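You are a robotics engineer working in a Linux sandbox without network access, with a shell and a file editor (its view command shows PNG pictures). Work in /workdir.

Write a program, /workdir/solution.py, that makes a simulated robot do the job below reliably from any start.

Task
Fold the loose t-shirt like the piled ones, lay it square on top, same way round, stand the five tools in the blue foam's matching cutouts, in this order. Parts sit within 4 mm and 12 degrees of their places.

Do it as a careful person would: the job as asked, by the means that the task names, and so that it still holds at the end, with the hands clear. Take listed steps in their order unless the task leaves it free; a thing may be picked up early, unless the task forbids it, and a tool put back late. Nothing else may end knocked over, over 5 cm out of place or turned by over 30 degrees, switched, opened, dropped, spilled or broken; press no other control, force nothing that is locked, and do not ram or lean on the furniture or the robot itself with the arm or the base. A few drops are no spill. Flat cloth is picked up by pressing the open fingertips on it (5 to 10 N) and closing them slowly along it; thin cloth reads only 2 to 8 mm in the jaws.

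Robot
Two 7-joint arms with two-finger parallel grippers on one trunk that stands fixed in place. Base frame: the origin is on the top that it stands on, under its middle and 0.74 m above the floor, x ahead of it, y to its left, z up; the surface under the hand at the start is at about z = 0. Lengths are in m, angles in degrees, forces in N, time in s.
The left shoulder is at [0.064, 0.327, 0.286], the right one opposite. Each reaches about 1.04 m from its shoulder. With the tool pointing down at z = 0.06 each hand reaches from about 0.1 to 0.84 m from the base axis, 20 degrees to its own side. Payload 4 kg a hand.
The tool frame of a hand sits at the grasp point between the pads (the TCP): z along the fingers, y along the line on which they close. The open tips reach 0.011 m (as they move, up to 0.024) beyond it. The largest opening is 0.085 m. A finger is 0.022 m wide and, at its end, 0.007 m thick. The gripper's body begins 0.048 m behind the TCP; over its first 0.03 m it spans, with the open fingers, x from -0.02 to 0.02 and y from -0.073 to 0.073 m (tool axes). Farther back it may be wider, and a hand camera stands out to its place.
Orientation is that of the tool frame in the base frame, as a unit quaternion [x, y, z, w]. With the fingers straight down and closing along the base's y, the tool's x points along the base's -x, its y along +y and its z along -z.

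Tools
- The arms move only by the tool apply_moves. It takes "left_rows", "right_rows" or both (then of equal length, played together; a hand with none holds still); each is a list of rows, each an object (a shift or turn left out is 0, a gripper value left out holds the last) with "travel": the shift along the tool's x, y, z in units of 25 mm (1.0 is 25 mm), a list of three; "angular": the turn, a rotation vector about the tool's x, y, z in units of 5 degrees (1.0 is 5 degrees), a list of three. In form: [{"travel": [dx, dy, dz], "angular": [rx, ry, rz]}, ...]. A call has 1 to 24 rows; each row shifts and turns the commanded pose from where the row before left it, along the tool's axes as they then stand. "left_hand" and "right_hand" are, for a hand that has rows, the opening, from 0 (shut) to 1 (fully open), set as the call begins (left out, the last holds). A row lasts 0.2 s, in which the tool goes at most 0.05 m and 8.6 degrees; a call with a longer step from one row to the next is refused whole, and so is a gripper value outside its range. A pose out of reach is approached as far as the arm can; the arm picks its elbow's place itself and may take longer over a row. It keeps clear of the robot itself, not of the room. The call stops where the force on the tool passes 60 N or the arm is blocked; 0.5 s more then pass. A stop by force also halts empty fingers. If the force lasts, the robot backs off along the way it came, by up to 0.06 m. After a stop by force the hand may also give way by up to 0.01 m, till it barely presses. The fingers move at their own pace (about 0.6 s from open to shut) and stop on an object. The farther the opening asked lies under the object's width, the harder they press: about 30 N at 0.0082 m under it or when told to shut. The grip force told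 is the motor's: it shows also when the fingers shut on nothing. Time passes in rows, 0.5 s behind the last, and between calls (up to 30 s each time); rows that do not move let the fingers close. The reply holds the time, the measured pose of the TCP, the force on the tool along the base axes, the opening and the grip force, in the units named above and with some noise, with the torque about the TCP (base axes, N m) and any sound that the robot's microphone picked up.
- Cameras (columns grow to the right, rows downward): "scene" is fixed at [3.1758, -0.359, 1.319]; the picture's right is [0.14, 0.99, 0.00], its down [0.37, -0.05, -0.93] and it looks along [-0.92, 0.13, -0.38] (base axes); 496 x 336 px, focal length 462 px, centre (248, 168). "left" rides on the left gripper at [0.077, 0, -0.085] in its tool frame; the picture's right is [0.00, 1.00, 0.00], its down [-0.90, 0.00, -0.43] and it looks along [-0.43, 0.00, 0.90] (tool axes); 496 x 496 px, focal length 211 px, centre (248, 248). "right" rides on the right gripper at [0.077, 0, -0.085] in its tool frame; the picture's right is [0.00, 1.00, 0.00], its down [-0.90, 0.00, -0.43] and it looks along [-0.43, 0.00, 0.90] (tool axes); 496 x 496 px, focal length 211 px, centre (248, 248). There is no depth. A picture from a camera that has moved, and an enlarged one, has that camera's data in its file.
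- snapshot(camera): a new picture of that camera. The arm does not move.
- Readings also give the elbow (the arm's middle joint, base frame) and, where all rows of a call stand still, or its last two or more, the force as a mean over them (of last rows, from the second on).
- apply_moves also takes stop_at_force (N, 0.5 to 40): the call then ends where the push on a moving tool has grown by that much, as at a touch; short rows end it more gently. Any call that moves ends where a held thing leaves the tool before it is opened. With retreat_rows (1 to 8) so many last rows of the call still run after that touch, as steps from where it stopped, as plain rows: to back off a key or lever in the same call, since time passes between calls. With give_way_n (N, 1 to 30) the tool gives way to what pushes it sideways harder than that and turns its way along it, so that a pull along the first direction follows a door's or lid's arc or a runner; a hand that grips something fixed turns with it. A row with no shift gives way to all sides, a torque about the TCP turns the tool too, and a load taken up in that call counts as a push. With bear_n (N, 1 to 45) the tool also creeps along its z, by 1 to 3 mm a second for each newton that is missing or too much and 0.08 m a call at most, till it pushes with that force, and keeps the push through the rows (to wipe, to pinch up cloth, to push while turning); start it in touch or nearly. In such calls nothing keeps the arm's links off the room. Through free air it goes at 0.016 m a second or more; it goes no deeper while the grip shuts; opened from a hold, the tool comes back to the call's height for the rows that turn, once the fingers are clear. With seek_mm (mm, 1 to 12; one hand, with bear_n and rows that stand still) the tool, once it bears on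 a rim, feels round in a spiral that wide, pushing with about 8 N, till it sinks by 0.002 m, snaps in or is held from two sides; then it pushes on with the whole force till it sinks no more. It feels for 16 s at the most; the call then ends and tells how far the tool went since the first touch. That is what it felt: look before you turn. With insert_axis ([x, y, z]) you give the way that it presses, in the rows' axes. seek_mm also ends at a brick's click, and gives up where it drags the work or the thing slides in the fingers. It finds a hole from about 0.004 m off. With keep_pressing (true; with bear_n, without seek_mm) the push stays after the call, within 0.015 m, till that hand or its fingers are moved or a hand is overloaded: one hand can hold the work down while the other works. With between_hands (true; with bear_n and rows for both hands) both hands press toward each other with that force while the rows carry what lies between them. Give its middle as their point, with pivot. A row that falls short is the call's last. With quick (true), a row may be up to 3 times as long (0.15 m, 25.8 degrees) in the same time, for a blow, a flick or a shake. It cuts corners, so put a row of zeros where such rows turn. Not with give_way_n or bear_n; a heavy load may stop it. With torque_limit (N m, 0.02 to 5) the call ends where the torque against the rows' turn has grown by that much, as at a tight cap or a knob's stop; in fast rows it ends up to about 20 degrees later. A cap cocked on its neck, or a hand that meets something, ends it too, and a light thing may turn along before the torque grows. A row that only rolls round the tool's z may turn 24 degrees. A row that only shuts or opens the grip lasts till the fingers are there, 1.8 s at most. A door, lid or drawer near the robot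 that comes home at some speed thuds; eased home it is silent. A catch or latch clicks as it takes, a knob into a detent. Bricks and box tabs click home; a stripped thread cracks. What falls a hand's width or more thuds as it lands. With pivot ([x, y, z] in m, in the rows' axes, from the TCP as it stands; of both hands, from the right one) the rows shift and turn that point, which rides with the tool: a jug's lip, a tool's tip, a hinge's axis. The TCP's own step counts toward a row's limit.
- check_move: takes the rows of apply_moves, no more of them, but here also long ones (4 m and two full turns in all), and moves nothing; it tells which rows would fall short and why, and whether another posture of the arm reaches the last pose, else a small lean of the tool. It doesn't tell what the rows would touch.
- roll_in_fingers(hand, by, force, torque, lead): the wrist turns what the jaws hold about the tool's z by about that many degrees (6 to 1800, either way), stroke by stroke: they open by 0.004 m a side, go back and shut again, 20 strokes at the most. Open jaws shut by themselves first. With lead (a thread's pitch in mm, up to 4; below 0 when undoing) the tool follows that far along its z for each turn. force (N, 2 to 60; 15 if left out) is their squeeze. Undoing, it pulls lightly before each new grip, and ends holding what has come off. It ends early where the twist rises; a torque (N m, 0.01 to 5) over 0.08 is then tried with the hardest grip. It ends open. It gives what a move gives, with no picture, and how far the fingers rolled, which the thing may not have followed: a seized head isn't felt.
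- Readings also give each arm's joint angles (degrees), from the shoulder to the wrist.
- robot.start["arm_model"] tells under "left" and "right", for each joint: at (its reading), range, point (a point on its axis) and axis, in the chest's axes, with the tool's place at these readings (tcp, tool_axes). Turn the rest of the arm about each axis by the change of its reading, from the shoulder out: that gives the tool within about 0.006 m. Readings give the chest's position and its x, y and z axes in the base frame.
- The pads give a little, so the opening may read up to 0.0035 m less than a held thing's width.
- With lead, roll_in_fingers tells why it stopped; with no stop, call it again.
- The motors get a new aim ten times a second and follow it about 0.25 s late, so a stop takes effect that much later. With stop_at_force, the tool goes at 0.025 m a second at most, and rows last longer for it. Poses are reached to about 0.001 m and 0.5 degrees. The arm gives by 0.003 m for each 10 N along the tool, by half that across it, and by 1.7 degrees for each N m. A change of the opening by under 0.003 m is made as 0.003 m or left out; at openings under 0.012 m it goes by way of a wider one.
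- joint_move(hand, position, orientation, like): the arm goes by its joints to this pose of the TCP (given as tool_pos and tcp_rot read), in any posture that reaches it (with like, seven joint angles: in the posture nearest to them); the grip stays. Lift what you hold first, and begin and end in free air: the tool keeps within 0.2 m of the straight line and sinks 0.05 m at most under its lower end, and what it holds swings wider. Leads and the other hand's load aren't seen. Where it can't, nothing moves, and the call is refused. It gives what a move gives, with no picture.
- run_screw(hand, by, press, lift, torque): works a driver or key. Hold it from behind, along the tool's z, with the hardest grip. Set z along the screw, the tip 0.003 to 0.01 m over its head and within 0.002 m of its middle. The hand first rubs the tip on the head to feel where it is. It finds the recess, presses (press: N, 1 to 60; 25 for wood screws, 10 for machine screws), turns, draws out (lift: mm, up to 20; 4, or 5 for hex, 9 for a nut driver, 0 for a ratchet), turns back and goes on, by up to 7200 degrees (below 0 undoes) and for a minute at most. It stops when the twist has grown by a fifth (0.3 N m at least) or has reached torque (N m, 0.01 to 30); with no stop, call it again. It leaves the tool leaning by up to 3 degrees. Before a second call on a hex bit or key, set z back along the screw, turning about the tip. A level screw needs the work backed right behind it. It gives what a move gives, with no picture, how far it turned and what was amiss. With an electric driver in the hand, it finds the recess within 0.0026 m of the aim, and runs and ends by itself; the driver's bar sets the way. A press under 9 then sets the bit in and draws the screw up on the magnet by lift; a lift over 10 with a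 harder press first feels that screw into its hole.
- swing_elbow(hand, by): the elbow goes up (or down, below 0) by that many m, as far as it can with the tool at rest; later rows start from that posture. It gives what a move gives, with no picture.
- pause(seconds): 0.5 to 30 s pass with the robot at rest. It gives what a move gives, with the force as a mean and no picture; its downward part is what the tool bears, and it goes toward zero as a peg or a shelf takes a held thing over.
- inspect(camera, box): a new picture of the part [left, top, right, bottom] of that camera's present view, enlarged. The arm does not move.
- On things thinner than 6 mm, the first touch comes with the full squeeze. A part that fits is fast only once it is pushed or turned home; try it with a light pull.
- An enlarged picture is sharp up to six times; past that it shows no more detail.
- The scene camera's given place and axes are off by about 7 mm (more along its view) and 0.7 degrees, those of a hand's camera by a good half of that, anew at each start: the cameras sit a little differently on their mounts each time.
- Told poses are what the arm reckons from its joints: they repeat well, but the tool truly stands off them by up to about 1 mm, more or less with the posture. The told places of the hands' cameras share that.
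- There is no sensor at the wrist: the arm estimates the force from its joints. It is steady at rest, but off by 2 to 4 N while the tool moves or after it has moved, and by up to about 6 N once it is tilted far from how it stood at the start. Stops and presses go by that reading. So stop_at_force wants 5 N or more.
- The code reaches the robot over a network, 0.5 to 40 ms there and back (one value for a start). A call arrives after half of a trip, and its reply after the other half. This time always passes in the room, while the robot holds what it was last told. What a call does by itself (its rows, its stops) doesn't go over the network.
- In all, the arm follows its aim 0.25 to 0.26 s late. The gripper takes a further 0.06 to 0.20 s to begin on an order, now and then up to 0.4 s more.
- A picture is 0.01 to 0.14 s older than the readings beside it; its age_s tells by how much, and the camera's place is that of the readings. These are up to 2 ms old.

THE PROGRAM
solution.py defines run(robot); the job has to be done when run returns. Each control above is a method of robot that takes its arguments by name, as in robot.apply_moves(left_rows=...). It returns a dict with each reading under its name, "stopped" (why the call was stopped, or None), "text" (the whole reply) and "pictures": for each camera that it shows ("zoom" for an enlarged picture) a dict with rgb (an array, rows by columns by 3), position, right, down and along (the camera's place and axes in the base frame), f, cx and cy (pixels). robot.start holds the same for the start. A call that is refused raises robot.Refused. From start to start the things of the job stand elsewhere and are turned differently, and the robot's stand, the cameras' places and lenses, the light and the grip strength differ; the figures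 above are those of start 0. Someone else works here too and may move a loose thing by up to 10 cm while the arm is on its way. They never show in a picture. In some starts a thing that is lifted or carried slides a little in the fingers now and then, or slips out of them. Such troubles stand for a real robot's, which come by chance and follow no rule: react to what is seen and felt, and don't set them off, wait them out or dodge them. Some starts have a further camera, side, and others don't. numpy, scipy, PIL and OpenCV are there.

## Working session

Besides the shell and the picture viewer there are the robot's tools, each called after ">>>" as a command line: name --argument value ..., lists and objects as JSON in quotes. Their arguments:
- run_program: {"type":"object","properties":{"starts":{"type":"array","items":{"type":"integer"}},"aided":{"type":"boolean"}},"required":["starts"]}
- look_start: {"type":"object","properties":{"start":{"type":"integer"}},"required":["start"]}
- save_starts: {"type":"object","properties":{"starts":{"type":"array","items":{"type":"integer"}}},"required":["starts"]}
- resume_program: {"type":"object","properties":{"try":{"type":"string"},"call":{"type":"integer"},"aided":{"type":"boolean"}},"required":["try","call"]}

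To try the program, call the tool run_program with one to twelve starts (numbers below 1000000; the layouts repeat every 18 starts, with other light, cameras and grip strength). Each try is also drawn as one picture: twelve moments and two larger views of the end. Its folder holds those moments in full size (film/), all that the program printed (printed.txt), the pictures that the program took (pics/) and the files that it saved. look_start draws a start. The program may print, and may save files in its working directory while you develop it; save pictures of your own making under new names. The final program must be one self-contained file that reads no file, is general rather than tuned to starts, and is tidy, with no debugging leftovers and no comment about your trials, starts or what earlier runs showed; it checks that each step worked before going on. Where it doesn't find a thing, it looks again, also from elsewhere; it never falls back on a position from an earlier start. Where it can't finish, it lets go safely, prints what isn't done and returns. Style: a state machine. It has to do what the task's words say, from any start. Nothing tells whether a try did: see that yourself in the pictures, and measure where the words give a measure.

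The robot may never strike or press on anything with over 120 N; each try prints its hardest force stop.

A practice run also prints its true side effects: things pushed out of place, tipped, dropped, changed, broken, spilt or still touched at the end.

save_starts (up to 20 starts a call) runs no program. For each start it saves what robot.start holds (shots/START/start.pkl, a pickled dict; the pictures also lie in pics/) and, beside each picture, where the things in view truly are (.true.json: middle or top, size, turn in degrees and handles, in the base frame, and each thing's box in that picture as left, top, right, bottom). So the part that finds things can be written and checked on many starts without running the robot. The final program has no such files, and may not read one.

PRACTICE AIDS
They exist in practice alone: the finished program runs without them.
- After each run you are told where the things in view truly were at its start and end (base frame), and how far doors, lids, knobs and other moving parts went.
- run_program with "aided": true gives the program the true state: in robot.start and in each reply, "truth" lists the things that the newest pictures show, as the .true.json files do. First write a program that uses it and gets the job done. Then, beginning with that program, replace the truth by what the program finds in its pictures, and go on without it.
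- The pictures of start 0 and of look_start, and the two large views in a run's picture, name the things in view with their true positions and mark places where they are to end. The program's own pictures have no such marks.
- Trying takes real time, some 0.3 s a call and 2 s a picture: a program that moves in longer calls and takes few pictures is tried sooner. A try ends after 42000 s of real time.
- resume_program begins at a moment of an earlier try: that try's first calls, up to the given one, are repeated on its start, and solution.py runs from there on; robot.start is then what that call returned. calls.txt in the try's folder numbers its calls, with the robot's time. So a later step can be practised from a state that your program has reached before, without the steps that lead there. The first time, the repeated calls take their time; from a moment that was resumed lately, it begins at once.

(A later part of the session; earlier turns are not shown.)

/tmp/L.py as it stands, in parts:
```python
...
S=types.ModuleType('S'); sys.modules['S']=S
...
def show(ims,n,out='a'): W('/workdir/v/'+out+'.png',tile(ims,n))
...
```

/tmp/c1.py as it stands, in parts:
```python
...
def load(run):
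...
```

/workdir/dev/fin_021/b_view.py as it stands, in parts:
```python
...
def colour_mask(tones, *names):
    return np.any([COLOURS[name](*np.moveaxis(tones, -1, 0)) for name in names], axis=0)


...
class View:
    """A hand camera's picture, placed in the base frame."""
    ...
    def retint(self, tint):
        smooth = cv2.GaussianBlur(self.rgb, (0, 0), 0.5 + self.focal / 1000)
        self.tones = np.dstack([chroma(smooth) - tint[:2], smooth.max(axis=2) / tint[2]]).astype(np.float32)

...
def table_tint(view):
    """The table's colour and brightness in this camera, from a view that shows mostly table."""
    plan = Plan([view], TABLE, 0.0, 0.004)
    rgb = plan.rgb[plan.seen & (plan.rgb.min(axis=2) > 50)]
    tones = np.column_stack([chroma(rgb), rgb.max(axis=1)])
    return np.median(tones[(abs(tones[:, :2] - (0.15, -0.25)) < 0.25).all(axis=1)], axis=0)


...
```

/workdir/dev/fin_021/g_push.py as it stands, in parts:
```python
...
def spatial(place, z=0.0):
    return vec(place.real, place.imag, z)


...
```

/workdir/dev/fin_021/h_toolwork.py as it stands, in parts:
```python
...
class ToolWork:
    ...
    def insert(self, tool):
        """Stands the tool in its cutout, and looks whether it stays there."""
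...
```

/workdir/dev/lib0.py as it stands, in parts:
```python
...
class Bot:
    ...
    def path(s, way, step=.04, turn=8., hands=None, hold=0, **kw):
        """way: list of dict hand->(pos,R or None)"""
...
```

```bash
cd /workdir; cat fin/g_push.py fin/h_toolwork.py
```

```text
# -------------------------------------------------------------------------- sliding the pile

# The left hand pushes the pile with its two open fingers. Places are complex here, and angles in radians.
HEAVY_END = 0.02        # how far the pile's weight lies from its middle, toward the fold
GYRATION = 0.019        # the squared radius of gyration of that weight
HALF_PILE = np.array([FOLDED_LENGTH, FOLDED_WIDTH]) / 2 - 0.004


def flat(point):
    return point[0] + 1j * point[1]


def spatial(place, z=0.0):
    return vec(place.real, place.imag, z)


@dataclass
class Push:
    """An arc, or an array of arcs, for the middle of the pile's weight."""
    place: complex
    yaw: float
    course: float       # in the pile's own frame
    bend: float
    length: float

    def after(self, share):
        turned = self.bend * self.length * share
        chord = self.length * share * np.sinc(turned / (2 * np.pi))
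        return self.place + chord * np.exp(1j * (self.yaw + self.course + turned / 2)), self.yaw + turned

    def contact(self):
        """Where and along which normal the fingers push, in the pile's frame; their slant, and their miss."""
        edge = np.round(self.course / (np.pi / 2)).astype(int) % 4
        normal = edge * np.pi / 2
        slant = wrap(self.course - normal, 2 * np.pi)
        depth = HALF_PILE[edge % 2] + HEAVY_END * np.cos(normal)
        ideal = -(self.bend * GYRATION + depth * np.sin(slant)) / np.cos(slant) - HEAVY_END * np.sin(normal)
        room = HALF_PILE[1 - edge % 2] - 0.055
        along = np.clip(ideal, -room, room)
        return np.exp(1j * normal) * (1j * along - HALF_PILE[edge % 2]) - HEAVY_END, normal, slant, abs(ideal - along)

    def cost(self, region, posts):
        """High if the pile or the fingers would leave the region or meet a post, given as (point, radius)."""
        point, normal, slant, miss = self.contact()
        excess = [miss - 0.022, abs(slant) / 4 - 0.06]
        for share in np.linspace(0, 1, 6):
            place, yaw = self.after(share)
            ahead = np.exp(1j * yaw)
            fingers = [place + ahead * (point + np.exp(1j * normal) * (side - 0.045)) for side in (0.05j, -0.05j)]
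            reach = abs(np.mean(fingers, axis=0) - flat(SHOULDER['left']))
            excess += [0.2 - reach, reach - 0.72]
            middle = place - ahead * HEAVY_END
            corners = [middle + ahead * flat(HALF_PILE * signs) for signs in ((1, 1), (1, -1), (-1, 1), (-1, -1))]
            for spot in fingers + corners:
                excess += [region[0] - spot.real, spot.real - region[1], region[2] - spot.imag, spot.imag - region[3]]
            for post, radius in posts:
                local = (flat(post) - middle) / ahead
                beyond = np.maximum(abs(np.column_stack([local.real, local.imag])) - HALF_PILE, 0)
                excess += [radius - np.hypot(*beyond.T), *(radius + 0.01 - abs(f - flat(post)) for f in fingers)]
        effort = 0.12 + self.length + 0.8 * slant ** 2 + 2 * miss + 0.004 * self.bend ** 2 * self.length
        return effort + 20 * np.maximum(excess, 0).sum(axis=0)


def first_push(pile, goal, slack, region, posts, samples=12000):
    """The first of the up to three pushes that bring the pile most cheaply within slack of the goal."""
    random = np.random.default_rng(0).uniform
    start = flat(pile.centre + HEAVY_END * heading(pile.yaw)), np.radians(pile.yaw)
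    plans = []
    for detours in range(3):
        pushes, (place, yaw) = [], (np.full(samples, value) for value in start)
        for _ in range(detours):
            course = np.floor(random(0, 4, samples)) * np.pi / 2 + random(-0.24, 0.24, samples)
            pushes.append(Push(place, yaw, course, random(-6, 6, samples), random(0.02, 0.35, samples)))
            place, yaw = pushes[-1].after(1)
        shares = random(-1, 1, (3, samples))
        off = shares * np.array(slack)[:, None]
        end_yaw = np.radians(goal.yaw + off[2])
        shift = flat(goal.centre) + flat(off) + HEAVY_END * np.exp(1j * end_yaw) - place
        turned = wrap(end_yaw - yaw, 2 * np.pi)
        length = abs(shift) / np.sinc(turned / (2 * np.pi))
        pushes.append(Push(place, yaw, np.angle(shift) - yaw - turned / 2, turned / length, length))
        costs = sum(push.cost(region, posts) for push in pushes) + 0.06 * (shares ** 2).sum(axis=0)
        best = np.argmin(costs)
        plans.append((costs[best], Push(*(field[best] for field in vars(pushes[0]).values()))))
    cost, push = min(plans, key=lambda plan: plan[0])
    if cost > 4:
        raise Setback('there is no free way for the pile')
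    return push


def make_push(rig, push):
    """Makes the push; gives the place and yaw that the pile should have then."""
    point, normal, _, _ = push.contact()

    def pose(share, back, z, step=LONG_STEP):
        place, yaw = push.after(share)
        tip = place + np.exp(1j * yaw) * (point - np.exp(1j * normal) * (back + 0.011))
        z += 0.003 + fingertip_reach(WIDE_OPEN) - TCP_TO_TIP
        return Pose(spatial(tip, z), np.degrees(yaw + normal), step=step)

    halfway = pose(0.5, 0, 0)
    flip = handy('left', halfway.tip, halfway.facing) - halfway.facing

    def leg(*arguments):
        goal = pose(*arguments)
        return {'left': replace(goal, facing=goal.facing + flip)}

    rig.travel('left', leg(0, 0.025, SAFE_HEIGHT)['left'])
    rig.move(leg(0, 0.025, 0.085))
    if rig.move(leg(0, 0.025, 0, 0.005), touch=9):
        raise Setback('the fingers came down on something beside the pile')
    shares = np.linspace(0, 1, int(push.length / 0.028) + 2)[1:]
    rig.move(leg(0, 0, 0, 0.0125), *(leg(share, 0, 0, 0.03) for share in shares),
             leg(1, 0.02, 0, 0.03), leg(1, 0.02, SAFE_HEIGHT))
    place, yaw = push.after(1)
    return spatial(place - HEAVY_END * np.exp(1j * yaw)), np.degrees(yaw)


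def slide_pile(scene, goal, slack, region):
    """Looks and pushes by turns till the pile is at the goal, give or take about slack (x, y, yaw)."""
    posts = [(MAST, 0.06), (SHOULDER['left'], 0.075)]
    posts += [(s.centre, s.footprint.length / 2 + 0.015) for s in scene.sightings.values()]
    for _ in range(8):
        pile = scene.look_at_pile()
        off = np.append((pile.centre - goal.centre)[:2], wrap(pile.yaw - goal.yaw))
        if (abs(off) < 1.4 * np.array(slack)).all():
            return
        pile.centre, pile.yaw = make_push(scene.rig, first_push(pile, goal, slack, region, posts))
    raise Setback('the pushes do not bring the pile to its place')


# ---------------------------------------------------------------------------- handling tools

PARKING = {'left': [vec(0.555, 0.94), vec(0.555, 0.87), vec(0.5, 0.965)],
           'right': [vec(0.53, -0.36), vec(0.42, -0.36), vec(0.32, -0.36)]}
PAD_TO_TIP, FINGER_PLAY, CARRY_CLEARANCE = 0.012, 0.014, 0.018
# Where a tool is tried on its cutout, in mm along and across the fingers' pads.
SEARCH_PATTERN = [(0, 0), (2.2, 0), (-2.2, 0), (0, 2), (0, -2), (2.2, 1.7), (-2.2, -1.7), (2.2, -1.7), (-2.2, 1.7),
                  (4.4, 0), (-4.4, 0), (6.6, 0), (-6.6, 0), (0, 0)]


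@dataclass
class Grasp:
    """How a hand holds a tool."""
    hand: str
    sighting: Sighting
    width: float        # between the pads
    pad: float          # height of the pads' middle over the tool's foot
    tilt: float         # lean of the fingers toward where the camera faces
    facing: float       # of the hand when it takes the tool
    ahead: float = 0.0  # of the pads' middle, from the tool's, toward where the camera faces

    @property
    def opening(self):
        return self.width + FINGER_PLAY * (1 if self.sighting.stands else 2)

    def pose(self, foot, facing, step=LONG_STEP):
        lean = self.tilt * heading(facing)
        pads = foot + self.pad * Z + self.ahead * heading(facing)
        return Pose(pads + PAD_TO_TIP * hand_axes(facing, lean)[:, 2], facing, lean, step)

    def foot(self, pose):
        return pose.tip - self.pose(vec(0, 0), pose.facing).tip

    def room(self, foot, facing, obstacles):
        """How far the open fingers stay from the obstacles."""
        pose, half = self.pose(foot, facing), self.opening / 2
        fingers = np.vstack([block((-0.011, 0.011), (-half - 0.008, half + 0.008), (0,)),
                             block((-0.017, 0.017), (-half - 0.022, half + 0.022), (-0.04,))])
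        points = pose.tip + fingers @ hand_axes(facing, pose.lean).T
        return min(np.maximum(shape.distance(points), points[:, 2] - top).min() for shape, top in obstacles)

    def strain(self, foot, facing):
        """How far the arm oversteps its range at a place and over it."""
        tips = np.array([at_height(foot, z) for z in (0.03, 0.1)])
        return arm_angles(self.hand, tips, self.tilt * heading(facing))[3].sum()

    def best_facing(self, foot, yaw, obstacles):
        """The merit and the facing that suit fingers and arm best, for a tool that has this yaw or is round."""
        bearing = azimuth(self.hand, foot)
        offs = range(-90, 91, 10) if self.sighting.footprint.corner else wrap(yaw - bearing + np.array([0, 180]))
        return max((min(self.room(foot, bearing + off, obstacles), 0.012) - 0.00003 * abs(off)
                    - 0.002 * self.strain(foot, bearing + off), bearing + off) for off in offs if abs(off) < 130)


def grasp_of(sighting, tilt, facing=None):
    pad = sighting.tool.grip + PAD_TO_TIP if sighting.stands else max(0.019, sighting.height / 2)
    return Grasp(nearer_hand(sighting.centre), sighting, sighting.footprint.width, pad, tilt, facing)


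def places_at(hand, *reaches):
    """Places on the hand's side of the table at these distances from its shoulder."""
    places = [SHOULDER[hand] * (1, 1, 0) + reach * heading(angle) for reach in reaches for angle in range(-60, 61, 5)]
    return [place for place in places if inside(place, TABLE, 0.06) and nearer_hand(place) == hand]


def route(grasp, start, goal, obstacles):
    """Close points along a low way between two places, each at the height of what has to be cleared there."""
    radius = max(np.hypot(grasp.sighting.footprint.length, grasp.width) / 2, grasp.width / 2 + 0.02) + 0.008

    def heights(points):
        ramps = [top - 2 * np.maximum(shape.distance(points) - radius, 0) for shape, top in obstacles]
        return np.maximum(np.max(ramps, axis=0), 0)

    def ways(vias, count):
        share = np.linspace(0, 1, count)[:, None]
        vias = vias[:, None]
        return np.concatenate([start + share * (vias - start), vias + share * (goal - vias)], axis=1) * (1, 1, 0)

    vias = np.vstack([(start + goal) / 2, block(np.arange(0.22, 0.58, 0.035), np.arange(-0.36, 0.97, 0.035), (0,))])
    points = ways(vias, 40)
    outward = points - at_height(SHOULDER[grasp.hand], 0)
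    leans = grasp.tilt * outward / np.linalg.norm(outward, axis=2, keepdims=True)
    near_edge = ~inside(points, TABLE, 0.12)
    toll = 1 + near_edge + 60 * heights(points) + 4 * arm_angles(grasp.hand, points + 0.04 * Z, leans)[3]
    best = np.argmin((np.linalg.norm(np.diff(points, axis=1), axis=2) * toll[:, 1:]).sum(axis=1))
    points = ways(vias[best:best + 1], 200)[0]
    points[:, 2] = heights(points)
    return points


class ToolWork:
    """Picking up, carrying and setting down the tools."""

    def __init__(self, scene):
        self.scene, self.rig = scene, scene.rig
        self.grasp = None

    def plan_grasp(self, sighting, *goals):
        """The grasp for a tool, with no more tilt than the reach calls for, there and at the goals."""
        obstacles, options = self.scene.obstacles(sighting.tool), []
        for grasp in (grasp_of(sighting, tilt) for tilt in range(-30, 31, 5)):
            merit, grasp.facing = grasp.best_facing(sighting.foot, sighting.footprint.yaw, obstacles)
            merit -= 0.002 * sum(grasp.strain(goal, azimuth(grasp.hand, goal)) for goal in goals)
            options.append((merit - 0.0005 * abs(grasp.tilt), grasp))
        return max(options, key=lambda option: option[0])[1]

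    def pick(self, grasp):
        """Grips a tool; higher up than planned, if the fingers meet something beside it."""
        hand, sighting, foot, facing = grasp.hand, grasp.sighting, grasp.sighting.foot, grasp.facing
        if apart(self.rig.tip(hand), foot) > 0.12:
            self.rig.withdraw(OTHER[hand])
            self.rig.travel(hand, grasp.pose(at_height(foot, SAFE_HEIGHT), facing))
        over = foot + Z * (sighting.height - grasp.pad + 0.025)
        self.rig.move({hand: grasp.pose(at_height(foot, max(over[2], 0.07)), facing)}, {hand: grasp.pose(over, facing)},
                      fingers=grasp.opening)
        touched = self.rig.move({hand: grasp.pose(foot, facing, 0.005)}, touch=8)
        short = grasp.foot(self.rig.pose(hand))[2] - foot[2]
        if touched and short > 0.006:
            grasp = replace(grasp, pad=grasp.pad + short + 0.002)
            if grasp.pad > sighting.height + PAD_TO_TIP - 0.008:
                raise Setback(f'the fingers came down on something at the {sighting.tool.name}')
            self.rig.move({hand: grasp.pose(foot, facing)})
        self.rig.stay([hand], fingers=0)
        if not -0.011 < self.rig.gap(hand) - grasp.width < 0.004:
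            raise Setback(f'the {sighting.tool.name} is not in the fingers')
        off = grasp.foot(self.rig.pose(hand)) - foot
        self.grasp = replace(grasp, pad=grasp.pad + off[2], ahead=off @ heading(facing))

    def take(self, sighting, *goals):
        """Picks a tool up, after putting aside any other one that leaves the fingers no room."""
        grasp = self.plan_grasp(sighting, *goals)
        in_the_way = [other.tool for other in self.scene.sightings.values()
                      if other is not sighting and grasp.room(sighting.foot, grasp.facing, [other.obstacle]) < 0.001]
        for tool in in_the_way:
            self.pick(self.plan_grasp(self.scene.locate(tool)))
            self.put_aside()
        self.pick(self.plan_grasp(self.scene.locate(sighting.tool), *goals) if in_the_way else grasp)

    def check_hold(self):
        if self.rig.gap(self.grasp.hand) < self.grasp.width - 0.012:
            raise Setback(f'the {self.grasp.sighting.tool.name} has slipped out')

    def carry(self, goal, facing, *further_obstacles):
        """Takes the held tool to over the goal, as low as the things on the way allow."""
        grasp, start = self.grasp, self.rig.pose(self.grasp.hand)
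        obstacles = [*self.scene.obstacles(grasp.sighting.tool), *further_obstacles]
        points = route(grasp, grasp.foot(start), goal, obstacles) + Z * CARRY_CLEARANCE
        points = np.vstack([grasp.foot(start), points])
        gone = np.append(0, np.cumsum(np.linalg.norm(np.diff(points, axis=0), axis=1)))
        shares = np.linspace(0, 1, int(gone[-1] / 0.022) + 2)[1:]
        feet = np.array([np.interp(shares * gone[-1], gone, column) for column in points.T]).T
        turning = np.clip((shares * gone[-1] - gone[1]) / (gone[-1] - gone[1] + 1e-9), 0, 1)
        self.rig.move(*({grasp.hand: grasp.pose(foot, start.facing + share * (facing - start.facing), 0.025)}
                        for foot, share in zip(feet, turning)))
        self.check_hold()

    def feel_down(self, foot, facing):
        """Lowers the held tool till it touches; gives the height that its foot should have then."""
        hand = self.grasp.hand
        over = at_height(foot, self.grasp.foot(self.rig.pose(hand))[2])
        self.rig.move({hand: self.grasp.pose(over, facing)})
        self.rig.move({hand: self.grasp.pose(over, facing)},
                      {hand: self.grasp.pose(foot - 0.006 * Z, facing, 0.004)}, touch=7)
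        self.check_hold()
        return self.grasp.foot(self.rig.pose(hand))[2]

    def release(self):
        """Opens the fingers a little and draws them off; notes where the tool should be now."""
        grasp, self.grasp = self.grasp, None
        pose, old = self.rig.pose(grasp.hand), grasp.sighting
        axes = turn(Z * (pose.facing - grasp.facing)) @ old.axes
        self.scene.sightings[old.tool.name] = Sighting(old.tool, grasp.foot(pose) + Z * old.height / 2, axes)
        self.rig.stay([grasp.hand], fingers=max(self.rig.gap(grasp.hand), grasp.width - 0.007) + FINGER_PLAY)
        back = pose.tip - 0.055 * hand_axes(pose.facing, pose.lean)[:, 2]
        self.rig.move({grasp.hand: replace(pose, tip=back)}, {grasp.hand: Pose(at_height(back, SAFE_HEIGHT))})

    def set_down(self, place, facing, *further_obstacles):
        self.carry(place, facing, *further_obstacles)
        self.feel_down(place, facing)
        self.release()

    def roomiest(self, hand, tool, places, lane=(0.0,)):
        """The one of these places that has most room, also at the distances lane outward from it."""
        obstacles = [*self.scene.obstacles(tool), self.scene.foam_leeway()]

        def room(points):
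            return min(shape.distance(points).min() for shape, _ in obstacles)

        def merit(place):
            way = place + np.outer(lane, heading(azimuth(hand, place)))
            return min(room(place), 0.04) + min(room(way), 0.1) - 0.05 * apart(place, self.rig.tip(hand))

        best = max(places, key=merit)
        return best, room(best)

    def put_aside(self):
        """Gets rid of a held tool, or notes where it has slipped out."""
        hand, tool = self.grasp.hand, self.grasp.sighting.tool
        try:
            self.check_hold()
            places = places_at(hand, 0.4, 0.45, 0.5, 0.55) + PARKING[hand]
            strains = np.array([self.grasp.strain(place, azimuth(hand, place)) for place in places])
            place, _ = self.roomiest(hand, tool, np.array(places)[strains < strains.min() + 8])
            self.set_down(place, azimuth(hand, place), self.scene.foam_leeway())
        finally:
            if self.grasp:
                self.release()

    def upright(self, tool):
        """Locates the tool and sees that it stands on the table. If it lies, the right hand tips it up."""
        for _ in range(9):
            sighting = self.scene.locate(tool)
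            if sighting.stands and self.scene.foam.outline.distance(sighting.centre) > 0:
                return sighting
            goal, room = self.roomiest('right', tool, places_at('right', 0.58), np.arange(-0.2, 0.07, 0.02))
            if room < 0.025:
                raise Setback(f'there is no room to stand the {tool.name} up')
            bearing, yaw = azimuth('right', goal), sighting.footprint.yaw
            place = goal - 0.05 * heading(bearing)
            period = 360 if abs(sighting.axes[:, 2] @ heading(yaw)) > 0.9 else 180      # 180: either end may go up
            askew = wrap(yaw - bearing, period)
            if not sighting.stands and apart(sighting.centre, place) < 0.025 and abs(askew) < 25:
                self.tip_up(sighting, bearing + askew, goal)
                continue
            self.take(sighting, place)
            outward = azimuth(self.grasp.hand, place)
            self.set_down(place, outward + np.clip(wrap(self.grasp.facing - askew - outward, period), -110, 110))
        raise Setback(f'the {tool.name} does not come to stand')

    def tip_up(self, sighting, facing, goal):
        """Turns the end of the tool that points away from the arm upward, and stands it at the goal."""
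        self.pick(grasp_of(sighting, -30, facing))
        grasp, half = self.grasp, sighting.footprint.length / 2
        high = replace(grasp, pad=np.hypot(half, sighting.height / 2) + CARRY_CLEARANCE)
        self.rig.move(*({grasp.hand: replace(high, tilt=tilt).pose(foot, facing, 0.02)}
                        for tilt, foot in zip(np.linspace(-30, 60, 14), np.linspace(sighting.foot, goal, 14))))
        raised = turn(90 * np.cross(heading(facing), Z)) @ sighting.axes
        self.grasp = replace(grasp, sighting=replace(sighting, axes=raised), pad=max(half, 0.019), tilt=60)
        self.feel_down(goal, facing)
        self.release()

    def is_parked(self, tool):
        sighting = self.scene.sightings.get(tool.name)
        return sighting and min(apart(sighting.centre, place) for hand in HANDS for place in PARKING[hand]) < 0.02

    def park(self, tool):
        """Puts the tool at the table's edge, out of the shirt's way."""
        sighting = self.scene.locate(tool)
        hand, obstacles, shape = nearer_hand(sighting.centre), self.scene.obstacles(tool), sighting.footprint

        def room(place):
            ends = place + np.outer((-0.5, 0, 0.5), heading(azimuth(hand, place)) * (shape.length - shape.width))
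            return min(0.022, min(other.distance(ends).min() for other, _ in obstacles) - shape.width / 2)

        place = max(PARKING[hand], key=room)
        if room(place) < 0.012:
            raise Setback(f'there is no room to park the {tool.name}')
        self.take(sighting, place)
        self.set_down(place, azimuth(hand, place))
        self.scene.locate(tool)
        if not self.is_parked(tool):
            raise Setback(f'the {tool.name} has not stayed where it was put')

    def check_foam(self, hand):
        if self.scene.foam.has_moved(self.rig.view(hand)):
            raise Setback('the foam has moved')

    def seat(self, cutout, facing):
        """Lowers the held tool to its cutout's floor. If it has shifted in the fingers, it is tried a bit aside."""
        hand, heights = self.grasp.hand, []
        for along, across in SEARCH_PATTERN:
            self.check_foam(hand)
            foot = at_height(cutout.centre + turn(Z * facing) @ vec(along, across) / 1000, FOAM_FLOOR)
            heights.append(self.feel_down(foot, facing))
            if heights[-1] < FOAM_FLOOR + 0.003:
                return self.check_foam(hand)
            clear = max(heights[-1], FOAM_TOP) + CARRY_CLEARANCE
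            self.rig.move({hand: self.grasp.pose(at_height(foot, clear), facing, 0.02)})
            tipped_in = heights[-1] < FOAM_TOP - 0.004
            hangs_low = sum(height > FOAM_TOP + 0.009 for height in heights) > 1
            if tipped_in or hangs_low:
                break
        raise Setback(f'the {self.grasp.sighting.tool.name} does not go into its cutout')

    def is_seated(self, tool):
        sighting, cutout = self.scene.sightings.get(tool.name), self.scene.foam.cutouts.get(tool.name)
        return (sighting and cutout and sighting.stands and apart(sighting.centre, cutout.centre) < 0.006
                and (tool.round or abs(wrap(sighting.footprint.yaw - cutout.yaw, 180)) < 10))

    def check_seat(self, tool):
        self.scene.locate(tool)
        if not self.is_seated(tool):
            raise Setback(f'the {tool.name} does not stand in its cutout')

    def insert(self, tool):
        """Stands the tool in its cutout, and looks whether it stays there."""
        hand = nearer_hand(self.upright(tool).centre)
        cutout = self.scene.look_at_foam(hand).cutouts.get(tool.name)
        if not cutout:
            raise Setback(f'the cutout for the {tool.name} is not in view')
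        sighting = self.scene.locate(tool)
        if nearer_hand(sighting.centre) != hand or not sighting.stands:
            raise Setback(f'the {tool.name} has moved')
        self.take(sighting, cutout.centre)
        foot = at_height(cutout.centre, FOAM_FLOOR)
        facing = self.grasp.best_facing(foot, cutout.yaw, self.scene.obstacles(tool))[1]
        self.carry(cutout.centre, facing, self.scene.foam_leeway())
        self.seat(cutout, facing)
        self.release()
        self.check_seat(tool)

    def drag_foam(self, goal, hand='right'):
        """Slides the foam to the goal, holding it by the wall between the level's slot and its edge."""
        for _ in range(4):
            foam = self.scene.look_at_foam(hand)
            outline, slot = foam.outline, foam.cutouts.get('level')
            turned = wrap(goal.yaw - outline.yaw, 180)
            if apart(outline.centre, goal.centre) < 0.006 and abs(turned) < 4:
                return
            if not slot:
                raise Setback('the slot by which the foam is held is not in view')
            aside = outline.local(slot.centre)[1]
            wall = (outline.width - slot.width) / 2 - abs(aside)
            grip = slot.centre + np.sign(aside) * (slot.width + wall) / 2 * heading(outline.yaw + 90)
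            facing, low = handy(hand, grip, outline.yaw), FOAM_FLOOR + 0.0035

            def at(point, z, step, yaw=0.0):
                return {hand: Pose(at_height(point, z), facing + yaw, 0 * Z, step)}

            self.rig.move(at(grip, 0.1, LONG_STEP), at(grip, FOAM_TOP + 0.015, LONG_STEP), fingers=wall + 0.012)
            if self.rig.move(at(grip, FOAM_TOP + 0.015, LONG_STEP), at(grip, low, 0.005), touch=8):
                raise Setback('the fingers came down on the foam')
            self.rig.stay([hand], fingers=wall - 0.005)
            if self.rig.squeeze(hand) < 5:
                raise Setback('the foam is not in the fingers')
            self.rig.move(at(goal.centre + turn(Z * turned) @ (grip - outline.centre), low, 0.02, turned))
            self.rig.stay([hand], fingers=wall + 0.012)
            self.rig.rise([hand])
        raise Setback('the foam does not come to its place')
```

```bash
cd /workdir; cat /tmp/L.py; cat /tmp/ed.py; cat /tmp/pl4.py; cat dev/wrap.py; cat dev/x7.py; cat dev/mk2.py
```

```text
import sys,json,cv2,numpy as np,glob,importlib.util,types
sys.path.insert(0,'/workdir/dev')
from vis import W,tile,lab
S=types.ModuleType('S'); sys.modules['S']=S
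exec(compile(''.join(open(f).read() for f in sorted(glob.glob('/workdir/fin/?_*.py'))),'fin','exec'),S.__dict__)
np.set_printoptions(precision=4,suppress=True,linewidth=200)
def J(p): return json.load(open(p+'.json'))
def V(p,mount=None,tint=None):
    j=J(p); cam={k:np.array(v) for k,v in j['cam'].items()}; cam['rgb']=cv2.imread(p+'.png')[...,::-1]
    v=S.View(cam,np.array(j['pos']),np.array(j['rot']),j['gap'],np.array(j['mount'] if mount is None else mount),np.array(j['tint'] if tint is None else tint)); v.truth=j['truth']; v.name=p.split('runs/')[-1].replace('_start','_'); v.state=j['state']
    return v
def P(run,n): return glob.glob(f'/workdir/runs/{run.replace("_","_start")}/v{n:03d}?.png')[0][:-4]
def show(ims,n,out='a'): W('/workdir/v/'+out+'.png',tile(ims,n))
def u8(a): return np.clip(a,0,255).astype(np.uint8).copy()

def sub(f,a,b):
    p=f if f[0]=='/' else '/workdir/fin/'+f; s=open(p).read(); assert s.count(a)==1,(f,s.count(a),a); open(p,'w').write(s.replace(a,b))
def between(f,a,b,new):
    p=f if f[0]=='/' else '/workdir/fin/'+f; s=open(p).read(); assert s.count(a)==1,(f,s.count(a),a); i=s.index(a); j=s.index(b,i+1) if b else len(s); open(p,'w').write(s[:i]+new+s[j:])
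import sys,re; sys.path.insert(0,'/tmp')
from L import *
O=types.ModuleType('O'); sys.modules['O']=O
exec(compile(''.join(open(f).read() for f in sorted(glob.glob('/workdir/dev/fin_020/?_*.py'))),'fin','exec'),O.__dict__)
seen=set(); n=0; diff=0
for d in sorted(glob.glob('/workdir/runs/01[89]_start*')+glob.glob('/workdir/runs/020_start*')):
    L=open(d+'/log.txt').read().split('\n')
    for l in L:
        m=re.match(r'   spot penlight v(\d+) ',l)
        if not m: continue
        p=glob.glob(f'{d}/v{int(m[1]):03d}?.json')[0][:-5]; j=J(p); t=[t for t in j['truth'] if 'penlight' in t['name']]
        if not t: continue
        t=t[0]; key=(d,tuple(np.round(j['pos'],2)),tuple(np.round(t['centre'],2)))
        if key in seen or t['centre'][2]<0: continue
        seen.add(key); v=V(p); o=[]; r=[]
        fl=.008 if t['tilt']<20 and t['centre'][2]>.041 else 0.0
        for M in (O,S):
            T=[x for x in M.TOOLS if x.name=='penlight'][0]
            s=M.find_tool(v,T,lambda p:([(np.eye(3),fl)] if fl else [])+[(r,.022 if fl else 0.) for r in T.rests] if S.apart(p,t['centre'])<.07 else [])
            r.append(s); o.append('None'.ljust(38) if not s else ('%s q%.2f %s'%(((s.centre-t['centre'])*1000)[:2].round(1),s.quality,'ST' if s.stands else '')).ljust(38))
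        n+=1
        if o[0]!=o[1]: print(d[14:].ljust(14),m[1],'z%.2f'%j['pos'][2],'tilt',t['tilt'],*o)
print(n)


# ===== development wrapper
import json as _json, pickle as _pickle, time as _time, traceback as _tb
np.set_printoptions(precision=4, suppress=True, linewidth=200)
_T0 = _time.time(); D = {'n': 0, 'truth': {}, 'state': '', 'k': 0}
def log(*a): print(*a, file=open('log.txt', 'a'), flush=True)
_call = Rig.call
def _logged_call(self, control, **a):
    D['n'] += 1
    if D['n'] > 900: raise RuntimeError('call limit')
    r = _call(self, control, **a)
    D['fresh'] = r.get('truth') or []
    folded = sorted([t for t in D['fresh'] if t['name'].startswith('folded')], key=lambda t: -t['centre'][2])
    if folded: D['slabs'] = folded
    for t in D['fresh']:
        o = D['truth'].get(t['name']); g = D['job'].tools.grasp
        if o and 'shirt' not in t['name'] and apart(o['centre'], t['centre']) > .008 and not (g and g.sighting.tool.name in t['name']): log('   MOVED', t['name'], o['centre'], t['centre'], t.get('tilt'))
        D['truth'][t['name']] = t
    if control not in ('snapshot', 'inspect'):
        hs = [h for h in HANDS if h + '_rows' in a or a.get('hand') == h]
        log(f"[{D['n']}] {control[:5]} t={r['t']} real={_time.time()-_T0:.0f}", {k: v for k, v in a.items() if k in ('bear_n', 'stop_at_force')} or '',
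            *[f"| {h[0]} {self.tip(h)} f{self.pose(h).facing:.0f} g{self.gap(h)*1000:.1f} F{r[h+'_contact_force']} gf{self.squeeze(h)} q{np.round(r[h+'_joint angles']).astype(int)}" for h in hs], r['stopped'] or '')
        if 'short' in r['text'] or 'thud' in r['text']: log('   TEXT', [l for l in r['text'].split('\n') if 'short' in l or 'thud' in l])
    elif a['camera'] in HANDS:
        p = r['pictures'].get('zoom') or r['pictures'][a['camera']]; h = a['camera']; D['last'] = (p, h)
        name = f"v{D['n']:03d}{h[0]}"
        _json.dump({'truth': D['fresh'], 'pos': self.frame(h)[0].tolist(), 'rot': self.frame(h)[1].tolist(), 'gap': self.gap(h), 'mount': self.mount[h].tolist(), 'tint': np.array(self.tint.get(h, Z)).tolist(), 'state': D['state'], 'cam': {k: np.array(v).tolist() for k, v in p.items() if k != 'rgb'}}, open(name + '.json', 'w'))
        cv2.imwrite(name + '.png', np.asarray(p['rgb'])[..., ::-1])
    return r
Rig.call = _logged_call
def watch(rig, name, c=(.4, .25, .15), r=.6):
    p = rig.robot.start['pictures']['scene']
    if not 1 < p['position'][0] < 4: return
    d = np.array(c) - p['position']; z = d @ p['along']; u = (p['cx'] + p['f'] * (d @ p['right']) / z, p['cy'] + p['f'] * (d @ p['down']) / z)
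    k = p['f'] * r / np.linalg.norm(d); H, W = p['rgb'].shape[:2]
    q = rig.call('inspect', camera='scene', box=[int(v) for v in (max(0, u[0]-k), max(0, u[1]-k*.68), min(W, u[0]+k), min(H, u[1]+k*.68))])['pictures']['zoom']
    cv2.imwrite(name + '.png', np.asarray(q['rgb'])[..., ::-1])
def spy(cls, name, after):
    f = getattr(cls, name)
    def g(self, *a, **k):
        r = f(self, *a, **k)
        try: after(self, r, *a)
        except Exception: log('spy failed', name, _tb.format_exc())
        return r
    setattr(cls, name, g)
def _true(name): return ([t for t in D['fresh'] if name in t['name']] or [None])[0]
def _spot(self, r, tool, view, place, radius):
    t = _true(tool.name)
    if r or radius < .1: log('   spot', tool.name, f"v{D['n']:03d}", r and (r.centre, 'q', round(r.quality, 2), 'stands' if r.stands else r.axes[2]), t and ('err', r and ((r.centre - t['centre']) * 1000).round(1), r and round(wrap(r.footprint.yaw - t['yaw'], 180), 1), 'tilt', t.get('tilt')))
spy(Scene, 'spot', _spot)
spy(Scene, 'calibrate', lambda s, r, h: log('   mount', h, s.rig.mount[h]))
spy(Scene, 'look_at_foam', lambda s, r, h: log('   foam', r.outline.centre, round(r.outline.yaw, 1), {n: c.centre[:2] for n, c in r.cutouts.items()}, _true('foam') and (_true('foam')['centre'], _true('foam')['yaw'])))
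spy(Scene, 'look_at_pile', lambda s, r: log('   pile', f"v{D['n']:03d}", r.centre, round(r.yaw, 1), round(r.length, 3), round(r.width, 3), [(t['centre'], t['yaw']) for t in D.get('slabs', [])]))
spy(Scene, 'look_at_shirt', lambda s, r, p: log('   SHIRT', f"v{D['n']:03d}", {k: v for k, v in D['truth'].get('crew t-shirt', {}).items() if k not in ('box', 'name')}))
_make_push = make_push
def make_push(rig, p):
    r = _make_push(rig, p); log('   PUSH', np.round([p.place.real, p.place.imag, p.yaw, p.course, p.bend, p.length], 3), 'expected', r[0], round(r[1], 1)); return r
spy(Foam, 'has_moved', lambda s, r, v: log('   foam moved?', f"v{D['n']:03d}", r))
spy(Cloth, 'has_moved', lambda s, r, v, p: log('   shirt moved?', f"v{D['n']:03d}", r))
spy(ToolWork, 'feel_down', lambda s, r, *a: log('   touch', round(r, 4)))
spy(Cloth, 'collar', lambda s, r, *a: log('   collar', r))
spy(Folding, 'look_at_half', lambda s, r: log('   half', r, 'hem', s.hem_depth))
def _state(name):
    f = getattr(Job, name)
    def g(self):
        D['state'] = name; log('STATE', name, 'call', D['n'])
        if name in SKIP: return
        try: f(self)
        except Setback as e: log('SETBACK', name, e); raise
        finally:
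            if name in AFTER: AFTER[name](self)
    setattr(Job, name, g)
SKIP, AFTER = set(), {}
for _n in Job.STATES: _state(_n)
def variant(key): pass
def run(robot):
    key = KEYS.get(tuple(np.round(robot.start['left_tool_pos'], 3))); log('START', key); variant(key)
    job = Job(robot); D['job'] = job
    try: job.run()
    except Exception: log(_tb.format_exc()); print('CRASH', _tb.format_exc()[-200:])
def shirt_log(tag): log('   T', tag, {k: v for k, v in D['truth'].get('crew t-shirt', {}).items() if k not in ('box', 'name')})
PLAN = {}
def variant(key): D['topple'] = PLAN.get(key, []); D['again'] = key in (3, 13, 14)
def after_lay(job): watch(job.rig, 'wo', at_height(job.scene.pile.centre, .05), .26)
def after_check(job):
    log('   slabs', D.get('slabs')); log('   topview', f"v{D['n']:03d}"); shirt_log('patted'); watch(job.rig, 'wp', at_height(job.scene.pile.centre, .05), .26)
AFTER['lay_on_pile'] = after_lay
AFTER['check_fold'] = after_check
AFTER['retire'] = lambda job: (watch(job.rig, 'wend', (.25, .74, .05), .3), shirt_log('end'))
def topple(job):
    tw, rig = job.tools, job.rig
    for name, side in D['topple']:
        try:
            tool = [t for t in TOOLS if t.name == name][0]; s = job.scene.locate(tool); hand = nearer_hand(s.centre)
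            place, _ = tw.roomiest(hand, tool, places_at(hand, .55), np.arange(-.15, .08, .02)); b = azimuth(hand, place)
            tw.take(s, place); tw.carry(place, b + side)
            z = .06 if side else .05
            rig.move({hand: Pose(at_height(place, .09), b + side, 0 * Z)}, {hand: Pose(at_height(place, .09), b + side, 62 * heading(b))}, {hand: Pose(at_height(place, z), b + side, 62 * heading(b), .02)})
            tw.grasp = None; job.scene.sightings[name].centre = at_height(place, s.centre[2])
            rig.stay([hand], fingers=rig.gap(hand) + .015)
            with suppress(Setback): rig.move({hand: Pose(at_height(place - .08 * heading(b), z + .03), b + side, 62 * heading(b))})
            rig.move({hand: Pose(at_height(place - .05 * heading(b), .2))}); log('   TOPPLED', name)
        except Setback as e: log('   topple failed', e); job.let_go()
    D['topple'] = []
AFTER['return_foam'] = topple

def _hang(self, r, *a):
    if D['state'] == 'halve' and self.rig.tip('left')[2] > .6:
        self.rig.view('left'); shirt_log('hang')
spy(Folding, 'drape', _hang)

def again(job):
    if D['again']:
        D['again'] = False; log('SETBACK forced'); raise Setback('forced')
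AFTER['halve'] = again
import sys,pickle,glob,numpy as np
src=''.join(open(f).read() for f in sorted(glob.glob('/workdir/fin/?_*.py')))
if len(sys.argv)>1:
    K={}
    for f in glob.glob('/workdir/shots/*/start.pkl'):
        d=pickle.load(open(f,'rb')); K[tuple(float(x) for x in np.round(d['left_tool_pos'],3))]=int(f.split('/')[-2])
    src+=''.join(open('/workdir/dev/'+f).read()+'\n' for f in sys.argv[1:])+'KEYS='+repr(K)+'\n'
open('/workdir/solution.py','w').write(src); compile(src,'s','exec')
```

```bash
cd /workdir; cat > /tmp/ex1.py <<'E'
import sys,pickle; sys.path.insert(0,'/tmp')
from L import *
from scipy.spatial.transform import Rotation
def SV(n,hand,M=S):
    d=pickle.load(open(f'/workdir/shots/{n}/start.pkl','rb'))
    v=M.View(d['pictures'][hand],np.array(d[hand+'_tool_pos']),Rotation.from_quat(d[hand+'_tcp_rot']).as_matrix(),d[hand+'_finger_gap'],np.zeros(6),S.Z)
    v.tint=M.table_tint(v); v.retint(v.tint); v.truth=json.load(open(f'/workdir/shots/{n}/pics/000_{hand}.true.json')); v.name=f'{n}{hand[0]}'
    return v
ALL=sorted(int(p.split('/')[-1]) for p in glob.glob('/workdir/shots/*'))
if __name__=='__main__':
    R=[]
    for n in ALL:
        for h in S.HANDS:
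            v=SV(n,h); R.append((v.tint[2],n,h[0],v.tint[:2],(v.rgb[...,0]>=253)[v.clear].mean()))
    R.sort(key=lambda r:-r[0])
    for r in R[:30]+R[-12:]: print(r[1],r[2],'%.0f'%r[0],r[3],'%.2f'%r[4])
    print(np.percentile([r[0] for r in R],[5,10,25,50,75,90,95]))
E
python3 /tmp/ex1.py
```

```text
2004 l 254 [ 0.0445 -0.282 ] 0.56
3019 r 247 [ 0.1815 -0.2691] 0.26
97 r 244 [ 0.1239 -0.2213] 0.22
313 r 244 [ 0.1286 -0.2492] 0.24
349 l 243 [ 0.1334 -0.2389] 0.32
2016 l 240 [ 0.1697 -0.2436] 0.37
3015 r 237 [ 0.1654 -0.2356] 0.17
3 r 235 [ 0.1314 -0.2701] 0.18
3042 l 235 [ 0.1457 -0.2506] 0.36
16 l 234 [ 0.138  -0.2371] 0.33
3036 r 234 [ 0.1587 -0.2322] 0.13
3048 r 232 [ 0.1422 -0.2847] 0.15
3006 l 231 [ 0.1444 -0.2967] 0.26
3018 r 231 [ 0.2546 -0.3127] 0.18
3044 r 230 [ 0.181  -0.3096] 0.15
367 l 228 [ 0.1752 -0.2845] 0.26
3001 l 227 [ 0.2007 -0.3504] 0.25
223 r 227 [ 0.111 -0.279] 0.14
313 l 227 [ 0.1204 -0.2296] 0.24
1 l 226 [ 0.0836 -0.1955] 0.22
3053 r 226 [ 0.1798 -0.3086] 0.14
3038 r 225 [ 0.1731 -0.3277] 0.12
3030 l 225 [ 0.133  -0.2645] 0.21
11 r 223 [ 0.1074 -0.1451] 0.15
3022 r 222 [ 0.1881 -0.2761] 0.15
2016 r 222 [ 0.1489 -0.1992] 0.04
16 r 220 [ 0.1415 -0.2267] 0.02
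3010 r 219 [ 0.1836 -0.3127] 0.07
4 r 218 [ 0.1075 -0.233 ] 0.05
3043 r 218 [ 0.0889 -0.197 ] 0.14
43 l 169 [ 0.1388 -0.2907] 0.00
3022 l 167 [ 0.2621 -0.3319] 0.00
3045 l 166 [ 0.2224 -0.3248] 0.00
14 l 166 [ 0.1601 -0.2907] 0.01
3054 l 166 [ 0.1353 -0.2787] 0.00
3046 r 165 [ 0.1646 -0.3002] 0.02
3033 l 165 [ 0.2145 -0.3218] 0.00
3042 r 163 [ 0.1215 -0.2484] 0.00
205 l 160 [ 0.2005 -0.3142] 0.00
15 r 160 [ 0.1495 -0.2714] 0.00
3056 l 155 [ 0.2044 -0.307 ] 0.00
3054 r 148 [ 0.159  -0.2773] 0.00
[166.7953 174.6875 185.4041 196.5376 208.7656 226.0938 233.8887]
```

```bash
cd /workdir; cat > /tmp/ex2.py <<'E'
import sys; sys.path.insert(0,'/tmp')
from ex1 import *
COL={'cloth':(255,90,0),'yellow':(255,255,0),'table':(120,120,120),'white':(255,255,255),'red':(255,0,60),'blue':(0,0,255),'green':(0,200,0),'purple':(160,0,220),'dark':(0,60,60)}
def classes(v,M=S):
    o=np.zeros(v.rgb.shape,np.uint8)
    for n in ['table','white','dark','cloth','red','yellow','blue','green','purple']:
        o[M.colour_mask(v.tones,n)]=COL[n]
    o[M.colour_mask(v.tones,'cloth')&M.colour_mask(v.tones,'yellow')]=(0,255,255)
    return o
if __name__=='__main__':
    vs=[V(P('022_2004',62)),V(P('022_2004',64)),V(P('022_2016',205)),V(P('022_2016',216))]
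    ims=[cv2.resize(u8(v.rgb),(440,440)) for v in vs]+[cv2.resize(classes(v),(440,440)) for v in vs]
    for v in vs: print(v.name,J('/workdir/runs/'+v.name.replace('_','_start'))['tint'])
    show(ims,4)
E
python3 /tmp/ex2.py; cat dev/vis.py | head -30
```

```text
022_2004/v062l [0.16179949045181274, -0.3164549767971039, 251.953125]
022_2004/v064l [0.16179949045181274, -0.3164549767971039, 251.953125]
022_2016/v205l [0.21018008887767792, -0.285712331533432, 231.921875]
022_2016/v216l [0.21018008887767792, -0.285712331533432, 231.921875]
import pickle,numpy as np,cv2
def L(f): return pickle.load(open(f,'rb'))
def proj(p,X):
    d=np.asarray(X,float)-p['position']; z=d@p['along']
    return np.stack([p['cx']+p['f']*(d@p['right'])/z,p['cy']+p['f']*(d@p['down'])/z],-1),z
def rect(p,x0=-.3,x1=.8,y0=-.5,y1=1.1,res=.001,z=0,grid=True):
    # image: up = +x, left = +y
    xs=np.arange(x1,x0,-res); ys=np.arange(y1,y0,-res)
    X=np.stack(np.broadcast_arrays(xs[:,None],ys[None,:],z),-1)
    uv,d=proj(p,X); uv=(uv-.5).astype(np.float32); uv[d<=0]=-10
    im=cv2.remap(np.asarray(p['rgb']),uv[...,0],uv[...,1],cv2.INTER_CUBIC)
    if grid:
        ov=im.copy()
        for x in np.arange(np.ceil(x0*10)/10,x1+1e-6,.1):
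            r=int(round((x1-x)/res)); cv2.line(ov,(0,r),(im.shape[1],r),(0,255,255),1); cv2.putText(im,f'{x:.1f}',(2,r-2),0,.45,(0,255,255),1);cv2.putText(ov,f'{x:.1f}',(2,r-2),0,.45,(0,255,255),1)
        for y in np.arange(np.ceil(y0*10)/10,y1+1e-6,.1):
            c=int(round((y1-y)/res)); cv2.line(ov,(c,0),(c,im.shape[0]),(0,255,255),1); cv2.putText(im,f'{y:.1f}',(c+2,12),0,.45,(0,255,255),1);cv2.putText(ov,f'{y:.1f}',(c+2,12),0,.45,(0,255,255),1)
        im=cv2.addWeighted(im,.65,ov,.35,0)
    return im
def W(f,im): cv2.imwrite(f,np.ascontiguousarray(im[...,::-1]))
def tile(ims,n):
    h=max(i.shape[0] for i in ims); w=max(i.shape[1] for i in ims)
    ims=[np.pad(i,((0,h-i.shape[0]),(0,w-i.shape[1]),(0,0))) for i in ims]
    while len(ims)%n: ims.append(np.zeros_like(ims[0]))
    return np.vstack([np.hstack(ims[i:i+n]) for i in range(0,len(ims),n)])
def lab(im,t):
    im=np.ascontiguousarray(im).copy(); cv2.putText(im,t,(30,30),0,.6,(0,0,0),4); cv2.putText(im,t,(30,30),0,.6,(255,255,0),1); return im
```

View /workdir/v/a.png

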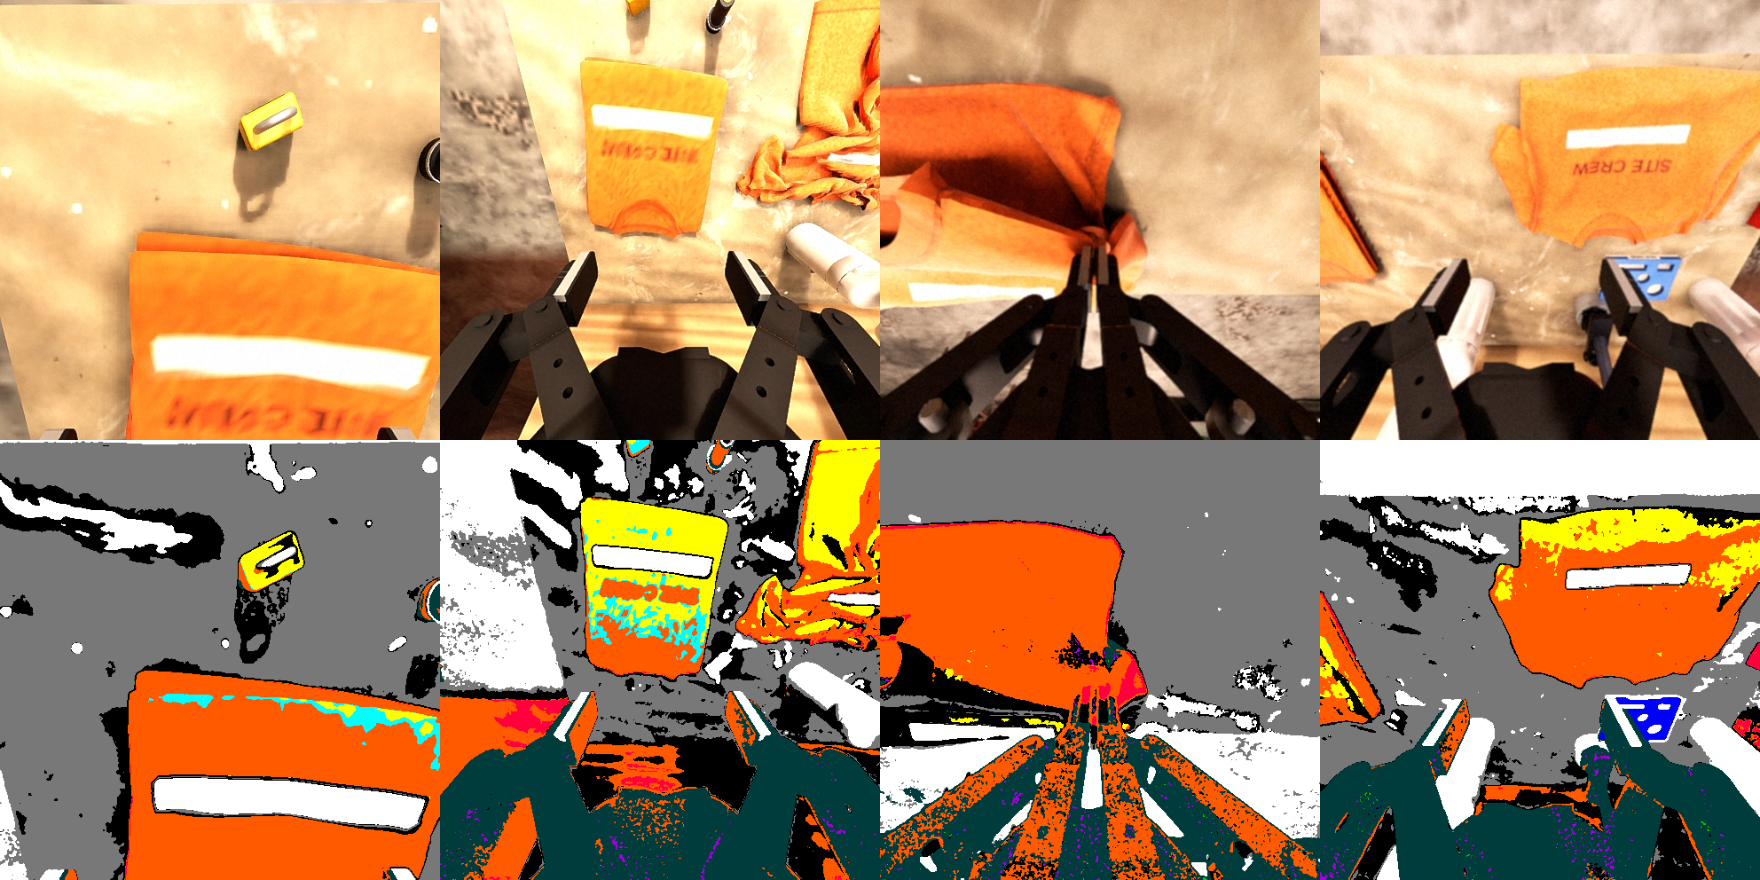

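```bash
cd /workdir; python3 - <<'E'
import sys; sys.path.insert(0,'/tmp')
from ex1 import *
v=SV(2004,'left'); print(v.truth if isinstance(v.truth,list) else v.truth.keys())
print(V(P('022_2004',64)).truth)
E
```

```text
dict_keys(['time_s', 'things'])
[{'name': 'crew t-shirt', 'centre': [0.312, 0.27, 0.014], 'corners': [[0.197, 0.535, 0.009], [0.191, 0.054, 0.006], [0.542, 0.089, 0.022], [0.529, 0.463, 0.002]], 'top_z': 0.057, 'own_corners': [[0.533, 0.091, 0.002], [0.529, 0.463, 0.002], [0.197, 0.535, 0.009], [0.213, 0.056, 0.002]], 'lies_open': 0.43, 'neck': [0.171, 0.276, 0.002]}, {'name': 'earplug jar', 'centre': [0.503, 0.014, 0.029], 'size': [0.044, 0.044, 0.057], 'yaw': 85.0, 'tilt': 0, 'foot_top_z': [0.0, 0.057]}, {'name': 'pocket tape', 'centre': [0.472, -0.237, 0.017], 'size': [0.06, 0.05, 0.034], 'yaw': -17.0, 'tilt': 0, 'foot_top_z': [0.0, 0.034]}, {'name': 'pocket level', 'centre': [0.507, -0.106, 0.017], 'size': [0.09, 0.018, 0.034], 'yaw': -113.0, 'tilt': 0, 'foot_top_z': [0.0, 0.034]}, {'name': 'lockout padlock', 'centre': [0.527, 0.767, 0.038], 'size': [0.038, 0.022, 0.076], 'yaw': 115.0, 'tilt': 0, 'foot_top_z': [0.0, 0.076]}, {'name': 'penlight', 'centre': [0.504, 0.633, 0.036], 'size': [0.031, 0.031, 0.072], 'yaw': 178.0, 'tilt': 0, 'foot_top_z': [0.0, 0.072]}, {'name': 'folded crew t-shirt', 'centre': [0.254, 0.752, 0.029], 'size': [0.286, 0.372, 0.02], 'yaw': 85.0, 'tilt': 0, 'foot_top_z': [0.02, 0.039]}, {'name': 'folded crew t-shirt', 'centre': [0.25, 0.766, 0.009], 'size': [0.286, 0.372, 0.02], 'yaw': 82.0, 'tilt': 0, 'foot_top_z': [-0.004, 0.022]}, {'name': 'tool foam', 'centre': [0.31, -0.105, 0.011], 'size': [0.19, 0.144, 0.022], 'yaw': 90.0, 'tilt': 0, 'foot_top_z': [0.0, 0.022]}]
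```

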